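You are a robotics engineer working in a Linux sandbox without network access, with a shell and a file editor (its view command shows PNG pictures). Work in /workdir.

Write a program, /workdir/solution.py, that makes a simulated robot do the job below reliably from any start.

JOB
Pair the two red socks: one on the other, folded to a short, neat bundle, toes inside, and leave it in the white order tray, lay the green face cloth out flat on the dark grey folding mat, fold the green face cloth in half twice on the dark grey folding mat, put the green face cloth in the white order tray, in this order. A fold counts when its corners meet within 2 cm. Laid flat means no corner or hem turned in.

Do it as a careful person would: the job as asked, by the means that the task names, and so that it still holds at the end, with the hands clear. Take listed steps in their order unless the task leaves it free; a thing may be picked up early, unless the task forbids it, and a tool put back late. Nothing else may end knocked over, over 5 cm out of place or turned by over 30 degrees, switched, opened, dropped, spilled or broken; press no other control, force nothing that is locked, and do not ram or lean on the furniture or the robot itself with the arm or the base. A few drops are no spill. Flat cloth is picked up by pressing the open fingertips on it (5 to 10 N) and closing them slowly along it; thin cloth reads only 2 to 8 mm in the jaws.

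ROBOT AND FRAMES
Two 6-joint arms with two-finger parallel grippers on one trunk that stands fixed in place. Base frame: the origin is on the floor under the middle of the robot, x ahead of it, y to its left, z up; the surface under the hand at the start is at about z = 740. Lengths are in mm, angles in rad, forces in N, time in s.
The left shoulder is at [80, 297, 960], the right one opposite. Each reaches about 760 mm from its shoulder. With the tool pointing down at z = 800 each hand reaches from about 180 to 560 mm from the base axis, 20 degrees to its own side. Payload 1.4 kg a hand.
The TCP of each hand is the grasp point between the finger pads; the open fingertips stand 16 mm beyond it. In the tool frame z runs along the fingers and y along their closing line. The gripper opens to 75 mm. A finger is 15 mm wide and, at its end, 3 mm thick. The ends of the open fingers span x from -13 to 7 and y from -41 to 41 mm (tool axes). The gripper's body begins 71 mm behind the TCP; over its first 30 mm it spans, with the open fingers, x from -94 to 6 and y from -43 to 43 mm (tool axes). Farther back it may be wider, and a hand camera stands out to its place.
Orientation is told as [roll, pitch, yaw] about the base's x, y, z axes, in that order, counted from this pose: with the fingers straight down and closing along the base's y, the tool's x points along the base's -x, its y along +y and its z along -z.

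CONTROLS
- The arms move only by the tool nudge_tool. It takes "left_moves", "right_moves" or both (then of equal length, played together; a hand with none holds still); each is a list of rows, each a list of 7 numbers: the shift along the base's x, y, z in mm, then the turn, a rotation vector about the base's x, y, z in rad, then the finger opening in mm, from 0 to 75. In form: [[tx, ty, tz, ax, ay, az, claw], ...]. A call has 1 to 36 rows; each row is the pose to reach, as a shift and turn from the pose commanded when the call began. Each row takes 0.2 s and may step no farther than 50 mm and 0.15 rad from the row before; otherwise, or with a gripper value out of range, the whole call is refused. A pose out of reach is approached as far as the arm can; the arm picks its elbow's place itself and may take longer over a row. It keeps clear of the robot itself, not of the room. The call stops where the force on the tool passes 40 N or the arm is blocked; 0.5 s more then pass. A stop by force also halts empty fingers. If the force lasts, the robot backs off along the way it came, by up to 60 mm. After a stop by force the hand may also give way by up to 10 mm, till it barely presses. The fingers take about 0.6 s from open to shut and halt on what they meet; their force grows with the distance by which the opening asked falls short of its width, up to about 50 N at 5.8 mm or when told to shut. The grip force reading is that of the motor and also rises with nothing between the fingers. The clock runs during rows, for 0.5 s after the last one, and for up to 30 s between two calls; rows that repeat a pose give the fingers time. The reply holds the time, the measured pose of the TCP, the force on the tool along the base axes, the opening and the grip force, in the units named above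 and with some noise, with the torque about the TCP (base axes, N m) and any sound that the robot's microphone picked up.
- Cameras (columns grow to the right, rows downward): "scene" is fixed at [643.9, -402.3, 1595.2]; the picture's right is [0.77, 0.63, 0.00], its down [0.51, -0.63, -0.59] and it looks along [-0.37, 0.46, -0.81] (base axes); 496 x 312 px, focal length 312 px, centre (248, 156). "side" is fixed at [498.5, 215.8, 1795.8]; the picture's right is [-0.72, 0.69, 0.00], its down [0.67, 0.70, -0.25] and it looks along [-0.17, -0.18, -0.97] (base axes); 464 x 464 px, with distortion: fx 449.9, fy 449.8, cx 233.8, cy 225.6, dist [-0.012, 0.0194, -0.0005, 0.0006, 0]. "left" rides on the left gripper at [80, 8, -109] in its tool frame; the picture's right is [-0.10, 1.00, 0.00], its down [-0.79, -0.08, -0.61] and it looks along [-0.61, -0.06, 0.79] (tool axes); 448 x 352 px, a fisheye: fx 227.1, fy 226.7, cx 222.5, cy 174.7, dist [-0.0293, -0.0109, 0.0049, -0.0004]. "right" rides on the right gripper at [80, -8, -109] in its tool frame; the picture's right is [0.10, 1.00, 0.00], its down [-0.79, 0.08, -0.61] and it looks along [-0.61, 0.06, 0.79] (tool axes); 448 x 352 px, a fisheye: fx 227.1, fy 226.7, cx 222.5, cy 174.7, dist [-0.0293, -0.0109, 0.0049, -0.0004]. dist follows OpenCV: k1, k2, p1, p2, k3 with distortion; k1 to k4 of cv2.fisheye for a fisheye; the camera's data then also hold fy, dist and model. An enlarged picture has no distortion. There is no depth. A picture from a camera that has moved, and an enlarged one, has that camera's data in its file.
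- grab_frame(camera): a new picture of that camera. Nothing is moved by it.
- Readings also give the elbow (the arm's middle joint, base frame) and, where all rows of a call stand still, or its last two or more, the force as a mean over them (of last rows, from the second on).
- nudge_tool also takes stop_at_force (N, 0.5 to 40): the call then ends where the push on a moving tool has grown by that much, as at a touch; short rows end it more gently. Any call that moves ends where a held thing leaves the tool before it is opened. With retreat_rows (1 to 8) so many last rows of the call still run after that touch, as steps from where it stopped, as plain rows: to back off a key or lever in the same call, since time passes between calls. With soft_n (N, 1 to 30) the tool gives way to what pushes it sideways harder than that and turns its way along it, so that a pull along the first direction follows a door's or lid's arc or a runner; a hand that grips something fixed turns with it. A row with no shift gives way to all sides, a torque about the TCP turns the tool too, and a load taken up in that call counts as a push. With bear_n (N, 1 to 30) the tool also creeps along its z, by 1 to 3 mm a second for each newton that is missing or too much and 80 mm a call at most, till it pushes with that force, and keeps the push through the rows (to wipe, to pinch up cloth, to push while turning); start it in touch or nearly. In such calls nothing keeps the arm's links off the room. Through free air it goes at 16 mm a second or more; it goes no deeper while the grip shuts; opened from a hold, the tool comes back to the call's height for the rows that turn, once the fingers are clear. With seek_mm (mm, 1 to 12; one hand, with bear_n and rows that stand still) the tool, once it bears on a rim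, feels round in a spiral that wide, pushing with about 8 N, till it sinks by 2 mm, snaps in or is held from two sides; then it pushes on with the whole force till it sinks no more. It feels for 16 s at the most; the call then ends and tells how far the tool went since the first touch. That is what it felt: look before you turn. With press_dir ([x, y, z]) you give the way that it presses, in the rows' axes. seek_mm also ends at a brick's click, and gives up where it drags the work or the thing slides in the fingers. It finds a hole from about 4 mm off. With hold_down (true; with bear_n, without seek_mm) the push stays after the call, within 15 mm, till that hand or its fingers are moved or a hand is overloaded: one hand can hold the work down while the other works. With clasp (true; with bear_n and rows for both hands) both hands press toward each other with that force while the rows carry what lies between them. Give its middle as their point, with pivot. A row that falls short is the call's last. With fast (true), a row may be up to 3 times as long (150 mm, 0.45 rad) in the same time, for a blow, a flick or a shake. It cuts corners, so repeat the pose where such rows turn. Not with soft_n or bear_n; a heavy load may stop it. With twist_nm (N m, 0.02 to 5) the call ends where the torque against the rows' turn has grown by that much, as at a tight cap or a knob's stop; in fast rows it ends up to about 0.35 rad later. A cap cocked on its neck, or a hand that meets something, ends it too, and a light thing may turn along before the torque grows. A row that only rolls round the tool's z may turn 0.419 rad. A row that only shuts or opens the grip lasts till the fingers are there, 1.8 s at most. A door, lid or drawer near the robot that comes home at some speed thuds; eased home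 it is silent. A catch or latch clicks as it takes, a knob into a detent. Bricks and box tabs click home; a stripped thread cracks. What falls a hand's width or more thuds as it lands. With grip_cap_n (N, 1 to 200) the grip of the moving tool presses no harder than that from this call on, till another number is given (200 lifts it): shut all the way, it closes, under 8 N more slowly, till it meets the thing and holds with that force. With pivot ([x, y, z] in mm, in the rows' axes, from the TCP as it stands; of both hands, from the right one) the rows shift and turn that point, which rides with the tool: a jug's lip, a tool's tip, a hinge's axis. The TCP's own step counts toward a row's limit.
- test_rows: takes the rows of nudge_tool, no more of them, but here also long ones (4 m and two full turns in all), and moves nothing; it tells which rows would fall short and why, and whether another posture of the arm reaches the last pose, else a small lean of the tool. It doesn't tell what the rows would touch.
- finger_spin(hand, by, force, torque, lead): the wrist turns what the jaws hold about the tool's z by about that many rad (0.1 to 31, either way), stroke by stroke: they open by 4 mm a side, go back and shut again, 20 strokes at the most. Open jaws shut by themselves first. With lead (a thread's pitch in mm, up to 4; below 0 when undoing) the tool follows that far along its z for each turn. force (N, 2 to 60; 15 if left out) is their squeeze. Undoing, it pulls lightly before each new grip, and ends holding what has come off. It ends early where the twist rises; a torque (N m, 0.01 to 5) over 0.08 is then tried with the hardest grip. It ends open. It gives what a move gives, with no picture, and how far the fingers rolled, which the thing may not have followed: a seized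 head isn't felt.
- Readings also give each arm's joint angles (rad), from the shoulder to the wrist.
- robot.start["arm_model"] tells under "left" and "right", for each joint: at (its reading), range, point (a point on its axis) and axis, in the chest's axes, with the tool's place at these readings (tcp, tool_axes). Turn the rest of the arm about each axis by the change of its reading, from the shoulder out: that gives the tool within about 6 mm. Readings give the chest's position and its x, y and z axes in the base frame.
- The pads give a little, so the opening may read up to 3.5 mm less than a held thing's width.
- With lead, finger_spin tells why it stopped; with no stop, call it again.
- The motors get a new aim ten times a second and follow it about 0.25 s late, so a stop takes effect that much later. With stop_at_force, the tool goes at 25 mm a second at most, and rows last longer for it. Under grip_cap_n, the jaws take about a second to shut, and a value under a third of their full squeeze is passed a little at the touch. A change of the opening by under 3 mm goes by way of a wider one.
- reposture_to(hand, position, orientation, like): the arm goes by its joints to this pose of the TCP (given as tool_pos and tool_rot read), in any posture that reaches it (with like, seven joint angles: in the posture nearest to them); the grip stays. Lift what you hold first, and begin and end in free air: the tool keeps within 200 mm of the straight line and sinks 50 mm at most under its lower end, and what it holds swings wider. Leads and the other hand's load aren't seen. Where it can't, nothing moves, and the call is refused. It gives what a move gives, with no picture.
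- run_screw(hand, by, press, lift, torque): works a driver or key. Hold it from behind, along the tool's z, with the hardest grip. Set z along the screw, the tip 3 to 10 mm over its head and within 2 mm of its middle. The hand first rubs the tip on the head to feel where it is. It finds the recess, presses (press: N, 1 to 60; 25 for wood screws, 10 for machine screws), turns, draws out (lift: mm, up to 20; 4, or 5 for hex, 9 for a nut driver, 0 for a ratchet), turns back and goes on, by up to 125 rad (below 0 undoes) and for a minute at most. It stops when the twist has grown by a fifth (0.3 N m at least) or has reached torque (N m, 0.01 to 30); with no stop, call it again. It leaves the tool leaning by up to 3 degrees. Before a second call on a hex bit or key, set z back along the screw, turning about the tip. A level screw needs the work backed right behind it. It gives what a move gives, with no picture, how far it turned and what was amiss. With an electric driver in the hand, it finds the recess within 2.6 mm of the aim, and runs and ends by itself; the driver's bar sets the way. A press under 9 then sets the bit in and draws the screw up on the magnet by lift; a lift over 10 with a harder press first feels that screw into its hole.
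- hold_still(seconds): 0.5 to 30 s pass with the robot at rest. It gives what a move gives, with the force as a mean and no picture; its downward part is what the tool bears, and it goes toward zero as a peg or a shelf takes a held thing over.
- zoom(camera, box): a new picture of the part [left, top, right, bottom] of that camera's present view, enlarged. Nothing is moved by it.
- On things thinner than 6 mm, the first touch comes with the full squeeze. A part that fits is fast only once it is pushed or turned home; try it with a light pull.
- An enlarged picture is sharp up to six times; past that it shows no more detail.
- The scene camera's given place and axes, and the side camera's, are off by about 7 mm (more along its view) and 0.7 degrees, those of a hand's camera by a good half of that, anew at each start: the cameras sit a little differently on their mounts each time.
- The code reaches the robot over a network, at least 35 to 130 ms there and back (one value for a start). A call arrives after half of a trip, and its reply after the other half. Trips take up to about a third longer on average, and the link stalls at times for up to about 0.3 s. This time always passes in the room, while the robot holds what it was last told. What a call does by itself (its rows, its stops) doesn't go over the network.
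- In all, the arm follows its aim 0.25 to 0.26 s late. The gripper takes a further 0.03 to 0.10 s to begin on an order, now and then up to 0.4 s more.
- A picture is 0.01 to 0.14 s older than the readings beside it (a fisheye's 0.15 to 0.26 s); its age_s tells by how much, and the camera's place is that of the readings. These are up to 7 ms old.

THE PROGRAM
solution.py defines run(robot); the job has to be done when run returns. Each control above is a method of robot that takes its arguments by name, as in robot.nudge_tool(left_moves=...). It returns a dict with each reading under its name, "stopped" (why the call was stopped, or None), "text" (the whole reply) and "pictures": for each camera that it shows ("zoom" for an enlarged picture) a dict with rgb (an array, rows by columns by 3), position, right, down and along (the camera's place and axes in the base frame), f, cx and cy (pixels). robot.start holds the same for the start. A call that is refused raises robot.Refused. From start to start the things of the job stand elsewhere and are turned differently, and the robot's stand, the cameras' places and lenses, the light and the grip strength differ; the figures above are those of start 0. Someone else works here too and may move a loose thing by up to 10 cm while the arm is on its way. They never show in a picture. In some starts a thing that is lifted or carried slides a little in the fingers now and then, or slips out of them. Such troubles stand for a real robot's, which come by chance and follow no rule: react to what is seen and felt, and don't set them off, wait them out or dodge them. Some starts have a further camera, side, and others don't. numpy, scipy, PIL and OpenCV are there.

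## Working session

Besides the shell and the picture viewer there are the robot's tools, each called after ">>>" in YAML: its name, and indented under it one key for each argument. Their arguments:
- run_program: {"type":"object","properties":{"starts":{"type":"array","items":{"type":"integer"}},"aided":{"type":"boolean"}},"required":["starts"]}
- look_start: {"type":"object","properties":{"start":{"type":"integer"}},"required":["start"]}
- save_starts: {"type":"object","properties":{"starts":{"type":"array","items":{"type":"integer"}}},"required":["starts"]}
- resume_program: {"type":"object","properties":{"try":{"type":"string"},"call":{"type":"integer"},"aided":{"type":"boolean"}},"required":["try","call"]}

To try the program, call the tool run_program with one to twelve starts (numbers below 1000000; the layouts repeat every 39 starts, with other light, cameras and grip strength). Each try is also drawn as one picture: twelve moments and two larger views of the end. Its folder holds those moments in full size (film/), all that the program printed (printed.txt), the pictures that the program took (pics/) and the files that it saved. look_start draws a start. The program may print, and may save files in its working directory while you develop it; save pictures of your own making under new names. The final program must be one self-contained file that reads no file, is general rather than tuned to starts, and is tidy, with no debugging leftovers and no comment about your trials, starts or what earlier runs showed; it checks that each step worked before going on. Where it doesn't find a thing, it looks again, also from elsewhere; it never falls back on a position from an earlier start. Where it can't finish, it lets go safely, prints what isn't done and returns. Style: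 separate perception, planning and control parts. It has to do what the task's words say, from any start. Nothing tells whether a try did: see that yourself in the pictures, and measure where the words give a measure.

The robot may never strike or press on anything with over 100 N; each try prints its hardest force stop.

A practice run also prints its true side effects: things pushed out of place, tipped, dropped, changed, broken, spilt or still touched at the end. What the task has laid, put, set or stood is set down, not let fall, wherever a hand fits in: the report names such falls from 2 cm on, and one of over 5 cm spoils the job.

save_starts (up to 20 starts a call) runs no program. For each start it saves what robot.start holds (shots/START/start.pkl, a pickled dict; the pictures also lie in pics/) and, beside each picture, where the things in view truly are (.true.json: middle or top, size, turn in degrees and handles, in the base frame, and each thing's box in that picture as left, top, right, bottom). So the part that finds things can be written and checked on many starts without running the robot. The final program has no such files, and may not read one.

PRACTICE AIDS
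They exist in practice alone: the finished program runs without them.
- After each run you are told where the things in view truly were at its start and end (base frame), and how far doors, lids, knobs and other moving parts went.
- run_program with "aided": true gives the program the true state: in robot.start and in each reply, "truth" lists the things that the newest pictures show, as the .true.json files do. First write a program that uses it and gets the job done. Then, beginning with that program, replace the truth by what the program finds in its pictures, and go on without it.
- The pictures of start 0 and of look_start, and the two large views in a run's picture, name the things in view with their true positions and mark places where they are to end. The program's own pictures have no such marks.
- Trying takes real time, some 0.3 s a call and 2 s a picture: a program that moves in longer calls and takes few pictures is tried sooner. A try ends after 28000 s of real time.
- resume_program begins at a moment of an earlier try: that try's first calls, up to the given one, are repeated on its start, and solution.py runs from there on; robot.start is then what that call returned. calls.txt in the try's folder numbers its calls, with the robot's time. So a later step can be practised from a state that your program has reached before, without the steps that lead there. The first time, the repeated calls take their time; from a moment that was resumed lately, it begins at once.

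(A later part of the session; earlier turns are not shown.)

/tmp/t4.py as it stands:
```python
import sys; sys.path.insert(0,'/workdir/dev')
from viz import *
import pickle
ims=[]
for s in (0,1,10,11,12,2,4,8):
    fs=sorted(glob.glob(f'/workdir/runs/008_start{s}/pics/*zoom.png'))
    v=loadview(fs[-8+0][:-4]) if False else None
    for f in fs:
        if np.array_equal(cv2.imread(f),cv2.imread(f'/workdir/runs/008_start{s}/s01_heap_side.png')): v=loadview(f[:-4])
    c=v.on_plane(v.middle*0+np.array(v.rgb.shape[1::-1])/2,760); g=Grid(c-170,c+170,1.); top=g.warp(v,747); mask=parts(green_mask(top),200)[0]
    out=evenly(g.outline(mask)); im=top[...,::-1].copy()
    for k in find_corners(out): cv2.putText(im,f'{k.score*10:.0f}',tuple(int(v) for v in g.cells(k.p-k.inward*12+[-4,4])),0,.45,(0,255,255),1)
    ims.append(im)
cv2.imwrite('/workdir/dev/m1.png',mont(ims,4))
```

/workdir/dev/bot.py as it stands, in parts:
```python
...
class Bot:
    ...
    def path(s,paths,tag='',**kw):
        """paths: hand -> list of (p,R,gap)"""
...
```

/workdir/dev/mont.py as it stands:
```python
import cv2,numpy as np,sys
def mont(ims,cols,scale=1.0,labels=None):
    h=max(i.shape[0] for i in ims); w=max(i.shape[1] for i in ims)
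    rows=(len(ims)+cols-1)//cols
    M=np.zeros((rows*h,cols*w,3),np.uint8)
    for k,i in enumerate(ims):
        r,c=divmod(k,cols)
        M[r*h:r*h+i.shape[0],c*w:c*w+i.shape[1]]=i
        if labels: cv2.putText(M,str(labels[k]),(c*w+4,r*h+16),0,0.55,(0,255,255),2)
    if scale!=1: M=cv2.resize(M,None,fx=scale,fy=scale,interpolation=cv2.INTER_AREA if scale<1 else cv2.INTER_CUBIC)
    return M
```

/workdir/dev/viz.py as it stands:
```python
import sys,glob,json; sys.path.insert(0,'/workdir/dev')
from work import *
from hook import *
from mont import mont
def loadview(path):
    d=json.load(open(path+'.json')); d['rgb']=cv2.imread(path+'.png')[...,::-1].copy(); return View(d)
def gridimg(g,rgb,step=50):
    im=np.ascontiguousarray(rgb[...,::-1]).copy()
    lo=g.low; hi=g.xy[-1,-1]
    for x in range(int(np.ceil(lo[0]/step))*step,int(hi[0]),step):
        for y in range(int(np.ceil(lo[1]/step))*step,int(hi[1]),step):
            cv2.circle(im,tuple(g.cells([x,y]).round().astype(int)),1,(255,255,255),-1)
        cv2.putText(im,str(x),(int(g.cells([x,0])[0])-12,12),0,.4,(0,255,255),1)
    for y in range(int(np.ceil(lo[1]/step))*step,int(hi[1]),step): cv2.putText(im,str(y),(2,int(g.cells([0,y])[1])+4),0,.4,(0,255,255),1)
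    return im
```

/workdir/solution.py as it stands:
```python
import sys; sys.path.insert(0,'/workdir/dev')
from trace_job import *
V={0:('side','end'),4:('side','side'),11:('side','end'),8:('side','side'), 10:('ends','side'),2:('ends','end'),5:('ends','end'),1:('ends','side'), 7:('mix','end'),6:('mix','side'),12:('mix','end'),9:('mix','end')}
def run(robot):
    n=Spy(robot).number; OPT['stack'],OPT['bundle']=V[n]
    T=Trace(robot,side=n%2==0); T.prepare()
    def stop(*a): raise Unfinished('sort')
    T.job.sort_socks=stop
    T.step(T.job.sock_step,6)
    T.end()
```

```bash
cd /workdir; ls runs | tail -30; ls runs/021_start1 runs/021_start1/*/ | head -80; cat dev/rows.py dev/grid.py dev/hook.py; nproc; free -g
```

```text
013_start2
014_start2
015_start2
016_start2
017_start2
018_start0
018_start1
018_start11
018_start2
018_start3
018_start4
018_start5
018_start6
018_start7
018_start8
019_start11
020_start2
020_start8
021_start0
021_start1
021_start10
021_start11
021_start12
021_start2
021_start4
021_start5
021_start6
021_start7
021_start8
021_start9
runs/021_start1:
calls.txt
film
film.png
log.txt
look01.pkl
look02.pkl
look03.pkl
look04.pkl
look05.pkl
pics
printed.txt
rec.pkl
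s01_stack.png
s02_toe.png
s03_cuff.png
s04_stow.png
s04x_hang.png
s05_end.png
solution.py

runs/021_start1/film/:
00_0s.png
01_5s.png
02_22s.png
03_28s.png
04_42s.png
05_50s.png
06_64s.png
07_73s.png
08_85s.png
09_93s.png
10_104s.png
11_106s.png

runs/021_start1/pics/:
000_left.json
000_left.png
000_right.json
000_right.png
000_scene.json
000_scene.png
000_side.json
000_side.png
002_scene.json
002_scene.png
003_scene.json
003_scene.png
004_zoom.json
004_zoom.png
005_zoom.json
005_zoom.png
007_left.json
007_left.png
008_right.json
008_right.png
023_scene.json
023_scene.png
024_scene.json
024_scene.png
025_zoom.json
025_zoom.png
026_zoom.json
026_zoom.png
028_left.json
028_left.png
042_scene.json
042_scene.png
043_scene.json
043_scene.png
044_zoom.json
044_zoom.png
045_zoom.json
045_zoom.png
047_right.json
047_right.png
061_scene.json
061_scene.png
062_scene.json
062_scene.png
"""one row per start: rows.py RUN pattern [cell size]"""
import sys,glob,os,re; sys.path.insert(0,'/workdir/dev')
from mont import *
run,pat=sys.argv[1:3]; cell=int(sys.argv[3]) if len(sys.argv)>3 else 220; only=sys.argv[4].split(',') if len(sys.argv)>4 else None
R=[]
for d in sorted(glob.glob(f'/workdir/runs/{run}_start*'),key=lambda d:int(d.split('start')[-1])):
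    if only and d.split('start')[-1] not in only: continue
    fs=sorted(f for p in pat.split(',') for f in glob.glob(d+'/'+p)); row=[]
    for f in fs:
        im=cv2.imread(f); s=cell/max(im.shape[:2]); im=cv2.resize(im,None,fx=s,fy=s,interpolation=cv2.INTER_AREA if s<1 else cv2.INTER_CUBIC)
        c=np.zeros((cell,cell,3),np.uint8); c[:im.shape[0],:im.shape[1]]=im[:cell,:cell]
        cv2.putText(c,d.split('start')[-1]+' '+os.path.basename(f)[1:-4][:18],(2,11),0,.4,(0,255,255),1); row.append(c)
    if row: R.append(np.hstack(row))
W=max(r.shape[1] for r in R); k=max(1,int(np.sqrt(len(R)*cell/W*1.2)))
cv2.imwrite('/workdir/dev/m1.png',mont(R,k))
"""grid.py RUN pattern cols cell"""
import sys,glob,os; import cv2,numpy as np
run,pat=sys.argv[1:3]; cols=int(sys.argv[3]); cell=int(sys.argv[4]); T=[]
for d in sorted(glob.glob(f'/workdir/runs/{run}*'),key=lambda d:int(d.split('start')[-1])):
  for f in sorted(f for p in pat.split(',') for f in glob.glob(d+'/'+p)):
    im=cv2.imread(f); s=cell/max(im.shape[:2]); im=cv2.resize(im,None,fx=s,fy=s,interpolation=cv2.INTER_AREA if s<1 else cv2.INTER_CUBIC)
    c=np.zeros((cell,cell,3),np.uint8); c[:im.shape[0],:im.shape[1]]=im[:cell,:cell]
    cv2.putText(c,d.split('start')[-1]+' '+os.path.basename(f)[1:-4][:22],(2,11),0,.4,(0,255,255),1); T.append(c)
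while len(T)%cols: T.append(T[0]*0)
cv2.imwrite('/workdir/dev/m1.png',np.vstack([np.hstack(T[i:i+cols]) for i in range(0,len(T),cols)]))
"""development harness: logs every call, keeps the truth"""
import sys,os,pickle,time,json
import numpy as np, cv2
np.set_printoptions(precision=1,suppress=True,linewidth=200)
class Spy:
    def __init__(s,robot):
        s.r=robot; s.start=robot.start; s.Refused=robot.Refused; s.n=0; s.truth=robot.start.get('truth'); s.f=open('log.txt','w'); s.rec=[]; s.t0=time.time(); s.clock=0; s.body=None; s.quiet=False
        s.number=int(os.getcwd().split('start')[-1].split('_')[0])
    def log(s,*a): print(*a,file=s.f,flush=True)
    def __getattr__(s,name):
        def call(**kw):
            r=getattr(s.r,name)(**kw); s.n+=1
            if r.get('truth'): s.truth=r['truth']
            s.clock=r.get('clock',s.clock)
            if name in('nudge_tool','hold_still'):
                s.rec.append((s.n,name,kw,{k:v for k,v in r.items() if k not in('pictures','truth','text')}))
                t=f"#{s.n} [{s.clock:.0f}|{time.time()-s.t0:.0f}] {name[:5]} {({k:v for k,v in kw.items() if 'moves' not in k and k!='press_dir'}) or ''}"
                for h in('left','right'):
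                    if h+'_moves' in kw:
                        p=r[h+'_tool_pos']
                        if s.body:
                            s.body.arms[h].update(r); p=s.body.arms[h].tip.p
                        t+=f" {h[0].upper()}{len(kw[h+'_moves'])} {np.array(p)} Fz={r[h+'_contact_force'][2]} g={r[h+'_finger_gap']}/{r[h+'_gripper_force']:.0f}"
                if r['stopped']: t+=' STOP '+r['stopped'][:90]
                for k in r:
                    if 'reach' in k or 'sound' in k or 'clear' in k: t+=f' !{k[:24]}: {str(r[k])[-90:]}'
                s.log(t)
            return r
        return call
    def things(s,name): return [t for t in (s.truth or []) if t['name']==name]
    def save(s): pickle.dump(s.rec,open('rec.pkl','wb'))
def saveimg(name,rgb): cv2.imwrite(name+'.png',np.ascontiguousarray(rgb[...,::-1]))
def begin(robot,fresh=False):
    import work as W
    spy=Spy(robot); b=W.Body(spy); spy.body=b
    f=f'/workdir/dev/cal_{spy.number}.pkl'
    if fresh or not os.path.exists(f):
        shots=W.calibrate(b); pickle.dump((b.calibration,shots),open(f,'wb'))
    else: b.use(pickle.load(open(f,'rb'))[0])
    return spy,b
def resume(robot):
    import work as W
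    spy=Spy(robot); st=pickle.load(open(f'/workdir/shots/{spy.number}/start.pkl','rb'))
    spy.start=st; b=W.Body(spy); spy.body=b; b.use(pickle.load(open(f'/workdir/dev/cal_{spy.number}.pkl','rb'))[0])
    b.wait(0.5)
    for a in b.arms.values(): a.command=a.read; a.gap=a.opening if a.opening>20 else 0
    return spy,b
def snap(b,name,centre,rad=150,h=60,cams=('scene','side')):
    import work as W
    c=np.array(centre[:2],float); ims=[]
    for cam in cams:
        if cam in W.HANDS: ims.append(b.raw_picture(cam).rgb)
        elif cam in b.plain: ims.append(b.close_up(cam,W.box_points(c-rad,c+rad,h)).rgb)
    b.robot.k=getattr(b.robot,'__dict__').get('k',0)+1
    for cam,im in zip(cams,ims): saveimg(f's{b.robot.k:02d}_{name}_{cam}',im)
2
               total        used        free      shared  buff/cache   available
Mem:               3           0           3           0           0           3
Swap:              0           0           0
```

View /workdir/dev/m1.png

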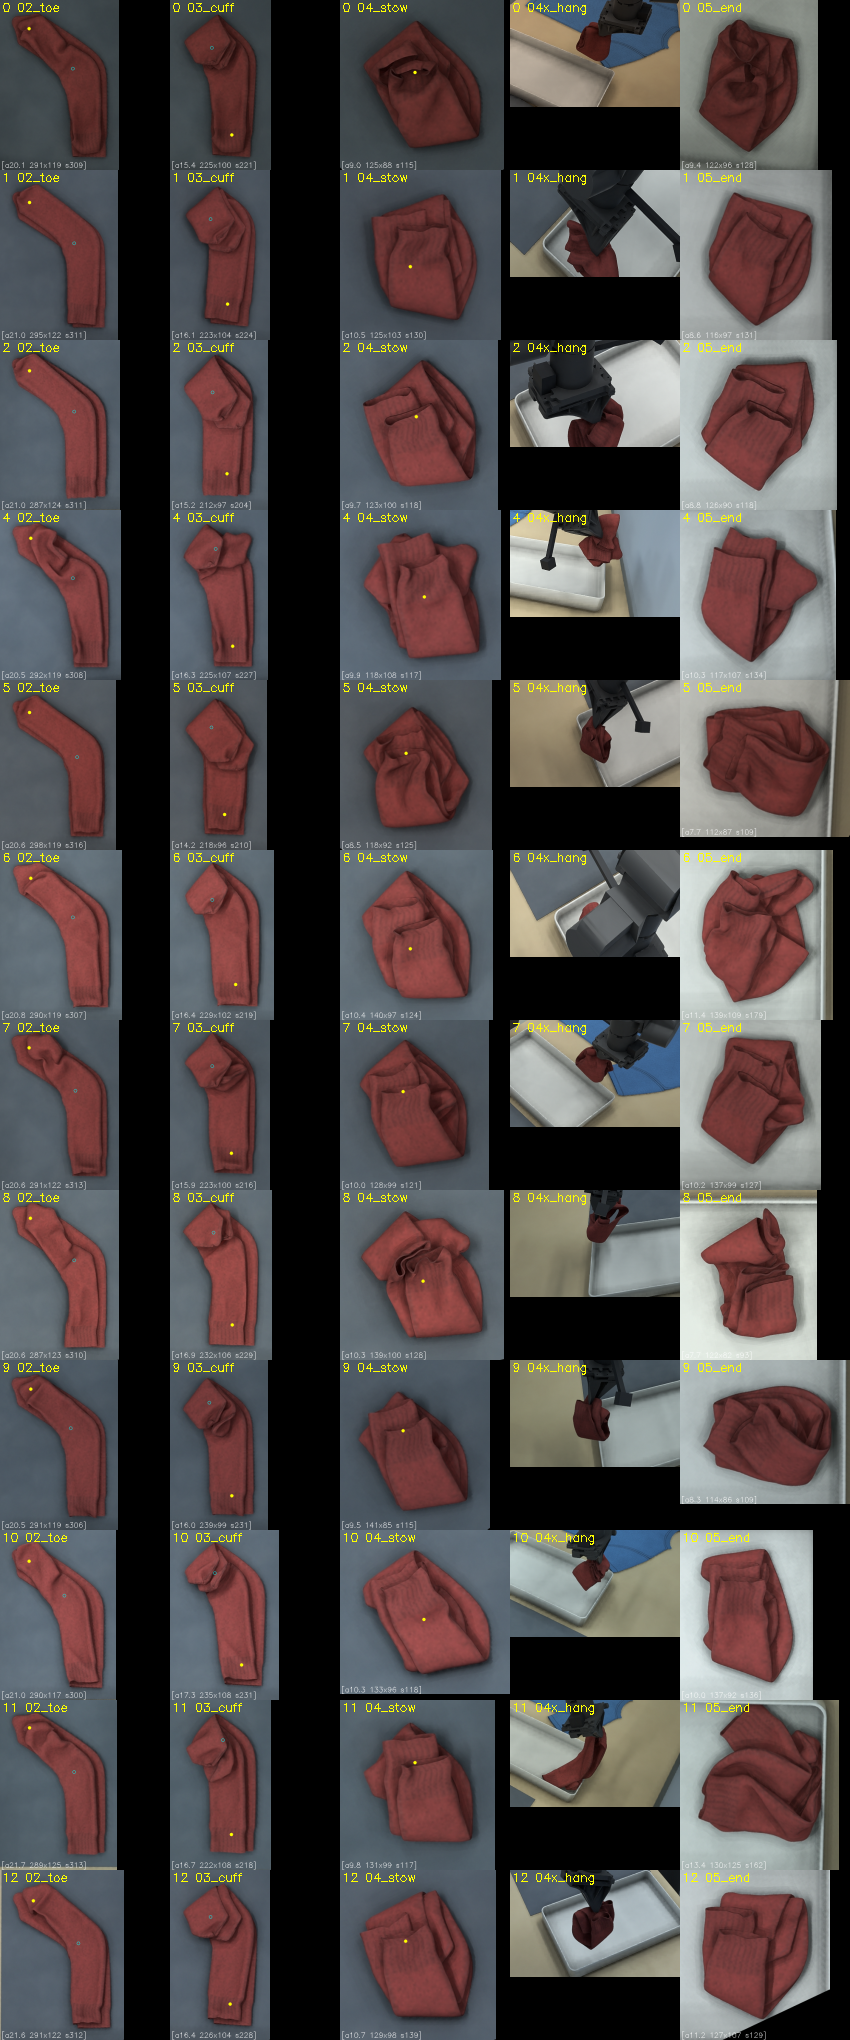

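```bash
cd /workdir; for s in 1 6; do grep -E "^==|STORY|SETBACK" runs/018_start$s/log.txt | cut -c1-170 | tail -32; done; python3 - <<'E'
import glob,cv2,numpy as np,os
T=[]
for s in (1,6):
    fs=sorted(glob.glob(f'/workdir/runs/018_start{s}/s*.png'))
    for f in fs:
        im=cv2.imread(f)
        if (im[...,1].astype(int)-im[...,2]>25).mean()<0.08: continue
        cell=240; k=cell/max(im.shape[:2]); im=cv2.resize(im,None,fx=k,fy=k,interpolation=cv2.INTER_AREA); c=np.zeros((cell,cell,3),np.uint8); c[:im.shape[0],:im.shape[1]]=im[:cell,:cell]
        cv2.putText(c,f'{s} '+os.path.basename(f)[1:-4],(2,11),0,.4,(0,255,255),1); T.append(c)
while len(T)%6: T.append(T[0]*0)
cv2.imwrite('/workdir/dev/m1.png',np.vstack([np.hstack(T[i:i+6]) for i in range(0,len(T),6)]))
E
```

```text
== LOOK 1 call 4 [a19.1 290x118 s313][a19.1 290x118 s312] at [591.7 -86.4] tray [498. 216.]
== DO stack 1.2 r[ 529.1 -165.8]y30l12>[ 379.7 -145.7]y30 l[622.   15.7]y-25l36>[472.3  35.8]y-25
== LOOK 2 call 25 [a20.2 290x119 s309] at [436.5 -58.1] tray [498. 216.]
== DO toe 0.1 l[ 369.4 -151.1]y-50l20>[444.6 -63.2]y-25
== LOOK 3 call 41 [a15.3 211x100 s202] at [449.2 -38.5] tray [498. 216.]
== DO cuff 0.1 r[449.6  36.7]y10l16>[444.5 -75.9]y-20
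== LOOK 4 call 57 [a10.2 130x98 s122] at [443.8 -81. ] tray [498. 216.]
== DO stow_bundle 0.3 l[443.8 -81. ]y-100l20>[598. 216.]y-50
== LOOK 5 call 75 [a6.6 122x68 s167] at [590.3 219.3] tray [498. 216.]
== LOOK 6 call 79 199 258 180 204 t63 d6293 m-250 y-38 at [ 557.  -353.8] tray [498. 216.]
== DO drag -1.0 r[ 470.1 -304.7]y-20l4>[436.3  24.7]y-20
SETBACK stopped in row 3 (right hand): the held thing left the tool; the commanded pose is now the measured one
== LOOK 7 call 93 226 249 171 232 t88 d6028 m-245 y-31 at [ 555.2 -350.5] tray [498. 216.]
== DO drag -1.1 r[ 454.  -303.5]y-20l4>[436.7  24.8]y-20
== LOOK 8 call 107 275 276 271 268 t5 d15 m-103 y-31 at [ 478.  -144.8] tray [498. 216.]
== DO lay_out -2.3 l[437.3  21.4]y-115l8>[344.2  55.6]y-90 r[ 325.9 -192.8]y60l12>[ 343.9 -190.4]y90
== LOOK 9 call 128 278 281 280 278 t5 d0 m15 y0 at [461.1 -70. ] tray [498. 216.]
== DO f1 1.3 l[575.9  55.2]y-70l32>[344.3  43.7]y-75 r[ 577.1 -193.4]y80l32>[ 347.1 -202.2]y80
== LOOK 10 call 145 137 289 141 286 t13 d1168 m11 y-1 at [389.6 -75.8] tray [498. 216.]
== DO f2 0.1 r[386.1  45.8]y0l12>[ 392.8 -197.6]y0
== LOOK 11 call 161 140 155 155 151 t18 d2110 m-3 y-3 at [ 388.3 -153.4] tray [498. 216.]
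== DO stow_packet 0.2 l[ 340.8 -153.4]y-90l12>[374. 216.]y-90
== LOOK 12 call 179 145 122 136 175 t22 d2325 m-227 y-5 at [423.1 223.8] tray [498. 216.]
== DO drag -0.9 r[465.8 161.3]y50l32>[ 465.5 -162.3]y50
== LOOK 13 call 193 89 256 144 241 t23 d4798 m13 y-12 at [444.  -80.8] tray [498. 216.]
== DO lay_out -0.6 l[414.4   2.5]y-80l16>[344.2  55.6]y-85 r[ 397.4 -200.4]y75l16>[ 343.9 -190.4]y85
== LOOK 14 call 221 267 127 180 371 t34 d320 m-39 y35 at [368.4 -45.8] tray [496. 224.]
== DO lay_out -1.3 l[384.5  74.6]y-80l20>[344.2  55.6]y-100 r[476.  -68.3]y120l20>[ 343.9 -190.4]y90
STORY 375s stack toe cuff stow_bundle OK drag !stopped in row 3 (right  drag lay_out f1 f2 stow_packet drag lay_out lay_out FAIL(gave up)
== LOOK 1 call 4 [a19.1 289x118 s312][a19.0 290x118 s312] at [585.   53.6] tray [452. 362.]
== DO stack 0.9 r[522.7 -26.3]y35l16>[334.4  -2.2]y35 l[614.3 154.8]y-50l24>[425.7 178.7]y-45
== LOOK 2 call 25 [a18.5 293x114 s315] at [389.7  72.6] tray [452. 362.]
== DO toe 0.0 l[319.2 -15.6]y-55l4>[405.   76.3]y-25
== LOOK 3 call 41 [a13.2 208x89 s201] at [412.7 103.8] tray [452. 362.]
== DO cuff 0.1 l[415.4 176. ]y5l8>[403.7  66.4]y-25
== LOOK 4 call 57 [a9.1 135x86 s107] at [408.3  62.4] tray [452. 362.]
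== DO stow_bundle 0.1 l[408.3  62.4]y-105l4>[552. 362.]y-80
== LOOK 5 call 75 [a7.2 133x73 s165] at [553.1 358.6] tray [452. 362.]
== LOOK 6 call 79 164 215 159 197 t37 d6054 m-212 y-30 at [ 492.8 -196. ] tray [452. 362.]
== DO drag -0.6 l[ 456.  -135.3]y-50l28>[398.1 169.3]y-50
== LOOK 7 call 93 258 279 246 264 t39 d2754 m-54 y-14 at [431.9  19.3] tray [452. 362.]
== DO lay_out -2.4 l[552.9 120. ]y90l-4>[305.7 199.5]y85 r[ 501.7 -116.5]y75l8>[307.2 -46.5]y90
SETBACK the fabric is not in the fingers
== LOOK 8 call 111 231 246 259 283 t38 d3489 m-19 y-4 at [422.9  27.7] tray [452. 362.]
== DO lay_out -1.5 l[555.8 106.1]y90l-12>[305.7 199.5]y85 r[502.6 -42. ]y35l24>[307.2 -46.5]y75
== LOOK 9 call 137 275 278 278 277 t5 d0 m4 y-4 at [421.4  65. ] tray [452. 362.]
== DO f1 0.3 l[544.7 180.1]y-90l16>[316.2 203. ]y-90 r[526.  -65.3]y85l24>[299.9 -41.4]y85
== LOOK 10 call 154 137 278 136 290 t7 d1470 m16 y-2 at [357.1  73.8] tray [452. 362.]
== DO f2 0.2 l[348.6 -45.8]y-5l8>[366.2 193.8]y-5
== LOOK 11 call 170 146 147 138 147 t11 d1114 m13 y-4 at [358.8 149.1] tray [452. 362.]
== DO stow_packet 0.3 l[314.4 153. ]y-90l4>[328. 362.]y-85
== LOOK 12 call 188 147 148 137 131 t6 d701 m-186 y-2 at [377.5 350.7] tray [452. 362.]
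STORY 288s stack toe cuff stow_bundle OK drag lay_out !not in the lay_out f1 f2 stow_packet OK
```

View /workdir/dev/m1.png

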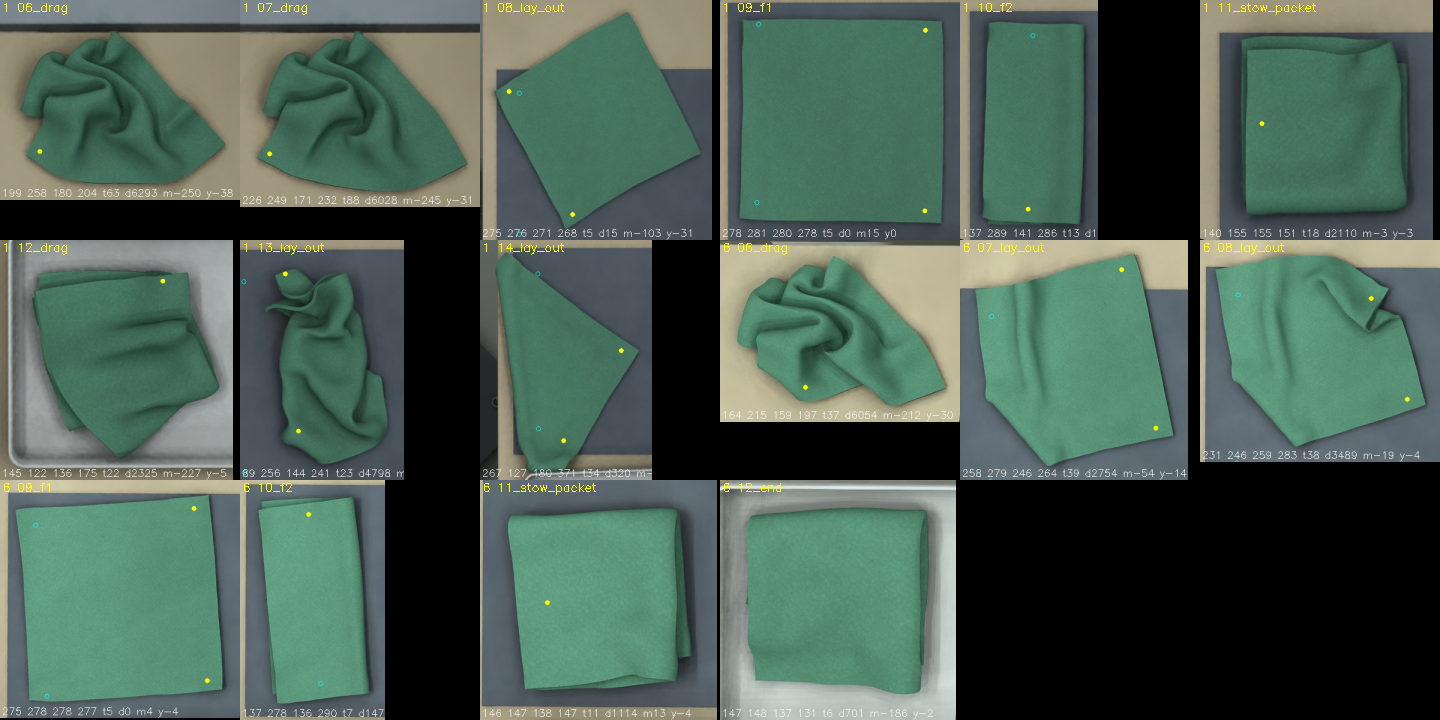

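```bash
cd /workdir; cut -c1-150 runs/021_start1/log.txt | head -75; for d in runs/021_start*; do echo $d $(stat -c %y $d/solution.py | cut -c12-19) $(stat -c %y $d/log.txt | cut -c12-19) $(grep '^#' $d/log.txt | tail -1 | cut -c1-18); done; cat dev/t4.py; cat dev/pinches.py
```

```text
#1 [3|3] nudge  L13 [257.2 497.6 940. ] Fz=-1.7 g=40.1/0 R13 [ 255.5 -495.5  939.5] Fz=-1.6 g=39.9/0
== LOOK 1 call 4 [a19.1 290x118 s313][a19.1 290x118 s312] at [591.7 -86.4] tray [498. 216.]
== DO stack 0.7 l[622.3  30.1]y0l32>[472.5  50.1]y0 r[ 506.4 -180.2]y-55l4>[ 357.1 -160.2]y-55
#6 [10|16] nudge  L18 [621.5  43.2 820.8] Fz=-0.4 g=29.1/0 R18 [ 496.  -188.5  823. ] Fz=1.3 g=29.1/0
drift [-2.2 -2.2] 0.007
drift [-1.5  2.2] 0.007
#9 [11|20] nudge  L3 [621.5  41.5 780. ] Fz=3.7 g=29.1/0 R3 [ 495.3 -187.7  771.4] Fz=1.4 g=29.1/0
#10 [12|23] nudge  L2 [619.6  42.5 743. ] Fz=2.3 g=29.1/0 R2 [ 492.9 -185.9  747.5] Fz=1.9 g=29.1/0
#11 [13|29] nudge  L3 [620.7  41.4 741. ] Fz=10.7 g=29.1/0 R3 [ 491.9 -186.4  741.1] Fz=7.7 g=29.1/0
#12 [15|45] nudge {'grip_cap_n': 200} L7 [632.6  25.2 740.9] Fz=8.3 g=1.7/41 R7 [ 501.6 -177.3  740.7] Fz=7.4 g=1.9/32
#13 [16|51] nudge {'grip_cap_n': 45} L3 [634.3  25.3 743.5] Fz=3.4 g=1.7/42 R3 [ 504.5 -174.4  742.8] Fz=1.4 g=2.1/52
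#14 [18|61] nudge  L5 [625.7  29.9 767.8] Fz=-3.5 g=1.7/41 R5 [ 509.3 -181.3  778.8] Fz=-2.7 g=2.1/52
#15 [22|89] nudge  L17 [464.7  49.6 753. ] Fz=-3.1 g=1.6/41 R17 [ 357.3 -161.5  770.2] Fz=2.7 g=2.1/52
#16 [23|96] nudge  L1 [480.6  45.7 767.9] Fz=-0.5 g=1.6/41 R1 [ 355.3 -160.1  760.3] Fz=1.9 g=2.1/52
#17 [25|109] nudge  L5 [479.7  61.9 817.4] Fz=-0.4 g=30.3/0 R5 [ 343.1 -162.7  808.8] Fz=-1.8 g=29.7/0
#18 [28|113] nudge  L15 [257.7 498.1 935.3] Fz=-2.0 g=40.3/0 R15 [ 262.3 -494.8  938.9] Fz=-2.5 g=39.7/0
== LOOK 2 call 21 [a21.0 295x122 s311] at [439.7 -66.6] tray [498. 216.]
== DO toe 0.2 l[ 365.6 -158.3]y-55l20>[446.8 -83.6]y-40
#23 [35|124] nudge  L20 [ 348.3 -170.9  819.6] Fz=0.0 g=41.1/0
drift [-0.7 -3. ] 0.033
#25 [36|128] nudge  L3 [ 349.3 -175.2  780.5] Fz=2.0 g=41.1/0
#26 [37|130] nudge  L2 [ 346.  -170.4  747.5] Fz=4.1 g=41.1/0
#27 [38|137] nudge  L2 [ 344.9 -170.2  745.9] Fz=10.8 g=41.2/0
#28 [40|155] nudge {'grip_cap_n': 200} L7 [ 366.9 -166.1  745.2] Fz=8.7 g=3.9/13
#29 [41|164] nudge {'grip_cap_n': 45} L2 [ 368.4 -166.8  746.7] Fz=4.5 g=3.2/52
#30 [42|178] nudge  L2 [ 382.  -153.9  761.6] Fz=-1.1 g=3.2/52
#31 [44|223] nudge  L7 [443.8 -78.2 782.8] Fz=1.3 g=3.0/52
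#32 [45|231] nudge  L1 [445.1 -80.8 772.2] Fz=2.8 g=3.0/52
#33 [46|245] nudge  L5 [445.4 -65.1 804.3] Fz=-0.1 g=30.1/0
#34 [50|251] nudge  L17 [260.1 499.3 941.8] Fz=-2.2 g=40.3/0
== LOOK 3 call 37 [a16.1 223x104 s224] at [457.6 -43.6] tray [498. 216.]
== DO cuff 0.1 r[460.2  31.3]y15l20>[434.3 -99.8]y-40
#39 [57|262] nudge  R18 [455.1  55.4 826.6] Fz=2.0 g=43.6/0
drift [-3.   2.2] 0.018
#41 [58|266] nudge  R3 [454.   56.9 779.2] Fz=1.2 g=43.6/0
#42 [59|269] nudge  R2 [450.9  54.3 746.8] Fz=2.5 g=43.6/0
#43 [60|274] nudge  R2 [450.   54.  745.1] Fz=9.0 g=43.3/0
#44 [62|299] nudge {'grip_cap_n': 200} R7 [460.   44.9 743.9] Fz=9.9 g=3.3/52
#45 [63|313] nudge {'grip_cap_n': 45} R2 [463.7  40.2 745.7] Fz=3.7 g=3.3/52
#46 [64|333] nudge  R4 [457.8  19.6 771.7] Fz=-2.0 g=3.3/52
#47 [67|374] nudge  R11 [431.4 -99.7 784.9] Fz=-0.3 g=3.2/52
#48 [68|385] nudge  R1 [433.9 -98.6 785.1] Fz=1.7 g=3.2/52
#49 [69|407] nudge  R5 [ 427.6 -104.1  837.1] Fz=0.0 g=30.2/0
#50 [72|422] nudge  R13 [ 259.5 -496.3  938.2] Fz=-2.2 g=40.2/0
== LOOK 4 call 53 [a10.5 125x103 s130] at [437.  -97.4] tray [498. 216.]
== DO stow -0.1 l[425.7 -86.6]y-135l4>[577.3 216. ]y-90
#55 [80|434] nudge  L23 [411.1 -65.8 824.1] Fz=1.6 g=50.1/0
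drift [ 3.  -5.9] 0.013
#57 [81|443] nudge  L3 [415.9 -72.5 776.3] Fz=1.9 g=50.1/0
#58 [82|449] nudge  L2 [413.1 -76.4 750.9] Fz=2.1 g=50.1/0
#59 [83|466] nudge  L2 [412.7 -76.7 745.5] Fz=9.2 g=50.1/0
#60 [85|524] nudge {'grip_cap_n': 200} L7 [433.3 -96.6 749.1] Fz=8.4 g=6.2/40
#61 [86|555] nudge {'grip_cap_n': 45} L2 [434.9 -98.2 751.5] Fz=4.6 g=5.9/49
#62 [88|584] nudge  L3 [430.3 -90.3 761.8] Fz=-2.4 g=5.8/48
#63 [93|693] nudge  L22 [651.2 214.  896.9] Fz=-1.2 g=5.6/48
tray_shift [0. 0. 0.]
#66 [97|784] nudge  L10 [572.7 220.3 759.7] Fz=-1.8 g=5.6/47
#67 [98|809] nudge  L1 [575.6 217.5 763.3] Fz=-2.2 g=5.6/47
#68 [99|840] nudge  L5 [569.8 216.8 824.5] Fz=-0.9 g=30.3/0
#69 [104|856] nudge  L16 [258.1 502.2 941.3] Fz=-1.8 g=40.1/0
== LOOK 5 call 72 [a8.6 116x97 s131] at [588.4 212.2] tray [498. 216.]
STORY 104s stack toe cuff stow OK
runs/021_start0 05:59:36 06:16:35 #71 [108|1009] nud
runs/021_start1 06:00:15 06:14:40 #69 [104|856] nudg
runs/021_start10 05:59:00 06:11:35 #69 [104|743] nudg
runs/021_start11 06:00:10 06:12:36 #71 [106|737] nudg
runs/021_start12 05:58:59 06:13:28 #71 [108|856] nudg
runs/021_start2 05:59:36 06:16:48 #69 [104|1023] nud
runs/021_start4 05:59:30 06:15:45 #71 [112|965] nudg
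runs/021_start5 05:59:31 06:15:27 #69 [102|947] nudg
runs/021_start6 05:58:57 06:14:43 #71 [111|935] nudg
runs/021_start7 06:00:07 06:14:59 #71 [108|882] nudg
runs/021_start8 06:00:18 06:40:16 #71 [116|2381] nud
runs/021_start9 05:58:59 06:14:24 #71 [111|915] nudg
import sys; sys.path.insert(0,'/workdir/dev')
from work import *
import pickle,time,json,glob
np.set_printoptions(precision=0,suppress=True,linewidth=200)
def D(P): return f'{P.cost:.1f}'+('' if P.first is None else ''.join(f' {h[0]}{np.degrees(P.first[h].yaw):.0f}>{np.degrees(P.last[h].yaw):.0f}' for h in P.first))
def rectsight(r,z=750):
    g=Grid(r.centre-200,r.centre+200,1.); m=r.margin(g.xy)>0
    return Sight(g,np.zeros(m.shape+(3,),np.uint8),m,z,red_mask)
OPT.update(stack=sys.argv[2],bundle=sys.argv[3])
for n in map(int,sys.argv[1].split(',')) if len(sys.argv)>1 else range(39):
    st=pickle.load(open(f'/workdir/shots/{n}/start.pkl','rb'))
    T=json.load(open(glob.glob(f'/workdir/shots/{n}/**/*side.true.json',recursive=True)[0])); T=T if isinstance(T,list) else T['things']
    t=[t for t in T if t['name']=='white order tray' and 'top' in t][0]; tray=Rect(*t['top'][:2],wrap(np.radians(t['yaw']-90),np.pi),340,210)
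    v=View(st['pictures']['side']); mat=find_mat(View(st['pictures']['scene'])) or find_mat(v)
    t=[t for t in T if 'mat' in t['name']][0]; c=t.get('top') or t.get('middle'); mat=Rect(*c[:2],0,390,330)
    sp=Space({h:Kinematics(st['arm_model'][h],np.array(st['chest position'])) for h in HANDS}); sp.tray=tray
    S=[]
    for cam in('side','scene'):
        g=Grid(mat.centre-260,mat.centre+260,1.); top=g.warp(View(st['pictures'][cam]),749); S=[Sight(g,top,m,749,red_mask) for m in parts(opened(red_mask(top),3),3000)]
        socks=[read_sock(s) for s in S]
        if len(S)==2 and all(map(is_flat_sock,S,socks)): break
    else: print(n,mat.centre,'hidden',[(int(s.area),int(k.size)) for s,k in zip(S,socks)]); socks=None
    t0=time.time(); out=f'{n} {mat.centre} {tray.centre}'
    if socks:
        P,low=plan_stack(sp,socks); out+=f' stack {D(P)}'
        if low:
            P=plan_toe_fold(sp,low); out+=f' x{low.heel[0]:.0f} toe {D(P)}'
            half=low._replace(toe=low.at(low.size-230)[0]); P=plan_cuff_fold(sp,half); out+=f' cuff {D(P)}'
            w=unit(low.cuff-low.toe); P=plan_bundle(sp,rectsight(Rect(*(low.heel-[12,0]),heading(w),110,85)),w); out+=f' bun {D(P)}'+(f" {(next(iter(P.last.values())).p[:2]-tray.centre)}" if P.last else '')
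    pl=cloth_place(mat,tray); q=pl.corners; P=plan_first_fold(sp,q); out+=f' | f1 {D(P)}'
    q2=np.array([q[0],(q[0]+q[1])/2,(q[2]+q[3])/2,q[3]]); P=plan_second_fold(sp,q2); out+=f' f2 {D(P)}'
    if P.first:
        s=np.sign(next(iter(P.goals.values())).out[1]); P=plan_packet(sp,Rect(pl.x-70,pl.y+70*s,0,139,139).corners); out+=f' pk {D(P)}'
    print(out,f'{time.time()-t0:.0f}s',flush=True)
    if 0:
        for s in socks:
            print(s.toe,s.heel,s.cuff,s.size,'tray margin',tray.margin(s.points).max())
            for h,share in (('right',.15),('left',.89),('left',.8),('left',.7)):
                p=at_height(s.at(share*s.size)[0],744); print('  ',h,share,p,round(sp.costs(h,Wish(p)).min(),2),round(tray.margin(p)))
import sys,glob,re
run=sys.argv[1]; only=sys.argv[2].split(',') if len(sys.argv)>2 else None
for d in sorted(glob.glob(f'/workdir/runs/{run}_start*'),key=lambda d:int(d.split('start')[-1])):
    L=open(d+'/log.txt').read().split('\n'); out=[]
    for i,l in enumerate(L):
        if l.startswith('== DO'):
            tag=l.split()[2]
            if only and tag not in only: continue
            blk=[]
            for m in L[i+1:]:
                if m.startswith('== ') or m.startswith('SETBACK'): break
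                if m.startswith('#'): blk.append({h:(int(n),float(p.split()[2]),float(f),float(g),int(gf)) for h,n,p,f,g,gf in re.findall(r'([LR])(\d+) \[([^\]]*)\] Fz=(\S+) g=([\d.]+)/(-?\d+)',m)}|{'stop':'STOP' in m})
            for h in 'LR':
                b=[x[h]+(x['stop'],) for x in blk if h in x]; k=next((k for k,x in enumerate(b) if x[3]<26 and k>2),None)
                if k and k+2<len(b): out.append(f"{tag[:6]}{h} z{b[k][1]-742:.0f} F{b[k-1][2]:.0f} g{b[k][3]:.1f}/{b[k][4]} up{b[k+2][1]-742:.0f} F{b[k+2][2]:.0f} g{b[k+2][3]:.1f}"+(' SLIP' if any(x[5] for x in b) else ''))
    print(d.split('start')[-1],' | '.join(out))
```

```bash
cd /workdir; python3 dev/pinches.py 021 stow,toe,cuff; grep -A12 "DO stow" runs/021_start11/log.txt | cut -c1-130; grep -A14 "DO toe" runs/021_start10/log.txt | cut -c1-130
```

```text
0 toeL z2 F8 g3.1/50 up12 F-2 g3.1 | cuffL z2 F8 g4.7/11 up33 F-2 g4.6 | stowL z7 F10 g7.6/42 up21 F-3 g7.3
1 toeL z3 F11 g3.9/13 up20 F-1 g3.2 | cuffR z2 F9 g3.3/52 up30 F-2 g3.3 | stowL z7 F9 g6.2/40 up20 F-2 g5.8
2 toeL z-2 F8 g3.0/59 up22 F-2 g3.0 | cuffL z-3 F9 g3.0/60 up24 F-3 g3.0 | stowL z2 F7 g7.3/42 up22 F-2 g7.2
4 toeL z0 F8 g1.6/51 up11 F-4 g1.6 | cuffL z-1 F8 g3.4/16 up28 F-3 g3.0 | stowL z5 F9 g8.7/21 up19 F-2 g7.7
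5 toeL z1 F10 g4.0/13 up20 F-2 g3.1 | cuffL z-1 F8 g5.2/7 up20 F-3 g3.5 | stowL z5 F6 g8.3/11 up23 F-1 g5.9
6 toeL z-2 F8 g1.8/51 up25 F-1 g1.8 | cuffL z-1 F7 g3.6/17 up26 F-5 g3.3 | stowL z2 F10 g6.5/22 up23 F-3 g5.6
7 toeL z-1 F9 g2.9/49 up18 F-2 g2.8 | cuffL z-1 F7 g4.8/7 up26 F-2 g3.6 | stowL z3 F8 g6.5/16 up21 F-3 g5.5
8 toeL z2 F8 g2.6/54 up8 F-5 g2.3 | cuffL z0 F11 g3.2/47 up22 F-4 g3.4 | stowL z4 F9 g7.4/11 up13 F-5 g5.3
9 toeL z-0 F7 g3.3/51 up22 F-1 g3.3 | cuffL z-2 F8 g4.8/5 up29 F-2 g3.4 | stowL z4 F7 g7.5/12 up19 F-3 g4.7
10 toeL z1 F9 g3.2/50 up11 F-0 g3.0 | cuffL z-1 F8 g4.2/9 up30 F-2 g4.1 | stowL z5 F8 g7.4/13 up21 F-3 g7.2
11 toeL z2 F8 g1.8/49 up25 F-1 g2.1 | cuffL z0 F7 g4.3/13 up29 F-2 g3.2 | stowL z5 F8 g2.8/57 up28 F-2 g2.8
12 toeL z3 F9 g3.0/24 up16 F-3 g2.8 | cuffL z1 F8 g4.6/9 up28 F-3 g3.4 | stowL z7 F8 g7.5/20 up20 F-3 g6.7
== DO stow 0.1 l[392.4  82.2]y-10l4>[625.2 441. ]y-85
#57 [82|437] nudge  L15 [388.3  54.7 825.2] Fz=1.9 g=50.1/0
drift [ 6.7 -8.9] 0.037
#59 [83|443] nudge  L3 [394.8  47.5 775.3] Fz=2.2 g=50.1/0
#60 [84|453] nudge  L2 [396.4  47.4 750.6] Fz=3.6 g=50.1/0
#61 [85|466] nudge  L2 [395.4  48.5 745.2] Fz=8.4 g=50.1/0
#62 [87|503] nudge {'grip_cap_n': 200} L7 [400.   70.1 747.4] Fz=11.2 g=2.8/57
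#63 [88|527] nudge {'grip_cap_n': 45} L2 [400.5  71.1 748.7] Fz=4.6 g=2.8/57
#64 [89|557] nudge  L3 [393.5  84.9 770. ] Fz=-2.0 g=2.8/57
#65 [95|641] nudge  L23 [711.9 445.4 916. ] Fz=-1.3 g=2.7/57
tray_shift [0. 0. 0.]
#68 [100|706] nudge  L12 [620.8 438.3 757.3] Fz=-3.8 g=2.7/57
#69 [100|715] nudge  L1 [620.8 440.5 757.9] Fz=-4.4 g=2.7/57
== DO toe 0.0 l[ 321.9 -104.7]y-50l8>[384.9 -42.9]y-35
#23 [34|135] nudge  L18 [ 302.7 -120.8  820. ] Fz=0.4 g=41.6/0
drift [ 2.2 -2.2] 0.025
#25 [36|138] nudge  L3 [ 305.3 -125.   775.2] Fz=2.2 g=41.6/0
#26 [37|140] nudge  L2 [ 309.3 -120.9  749.4] Fz=3.1 g=41.6/0
#27 [38|144] nudge  L2 [ 309.  -119.9  744.3] Fz=9.0 g=41.6/0
#28 [40|163] nudge {'grip_cap_n': 200} L7 [ 326.3 -107.3  743.4] Fz=9.8 g=3.2/50
#29 [41|175] nudge {'grip_cap_n': 45} L2 [ 329.4 -105.1  744.5] Fz=3.3 g=3.0/50
#30 [42|188] nudge  L2 [339.  -94.6 753.2] Fz=-0.2 g=3.0/51
#31 [44|212] nudge  L7 [388.6 -43.7 781.2] Fz=2.0 g=3.0/50
#32 [44|221] nudge  L1 [385.5 -42.6 772.2] Fz=2.2 g=3.0/50
#33 [46|236] nudge  L5 [383.3 -26.5 804.4] Fz=-2.6 g=30.5/0
#34 [50|244] nudge  L16 [257.7 495.9 937.8] Fz=-1.2 g=40.1/0
== LOOK 3 call 37 [a17.3 235x108 s231] at [403.2  -0.7] tray [456. 260.]
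== DO cuff 0.1 l[415.6  82.4]y0l8>[373.1 -62.1]y-35
```

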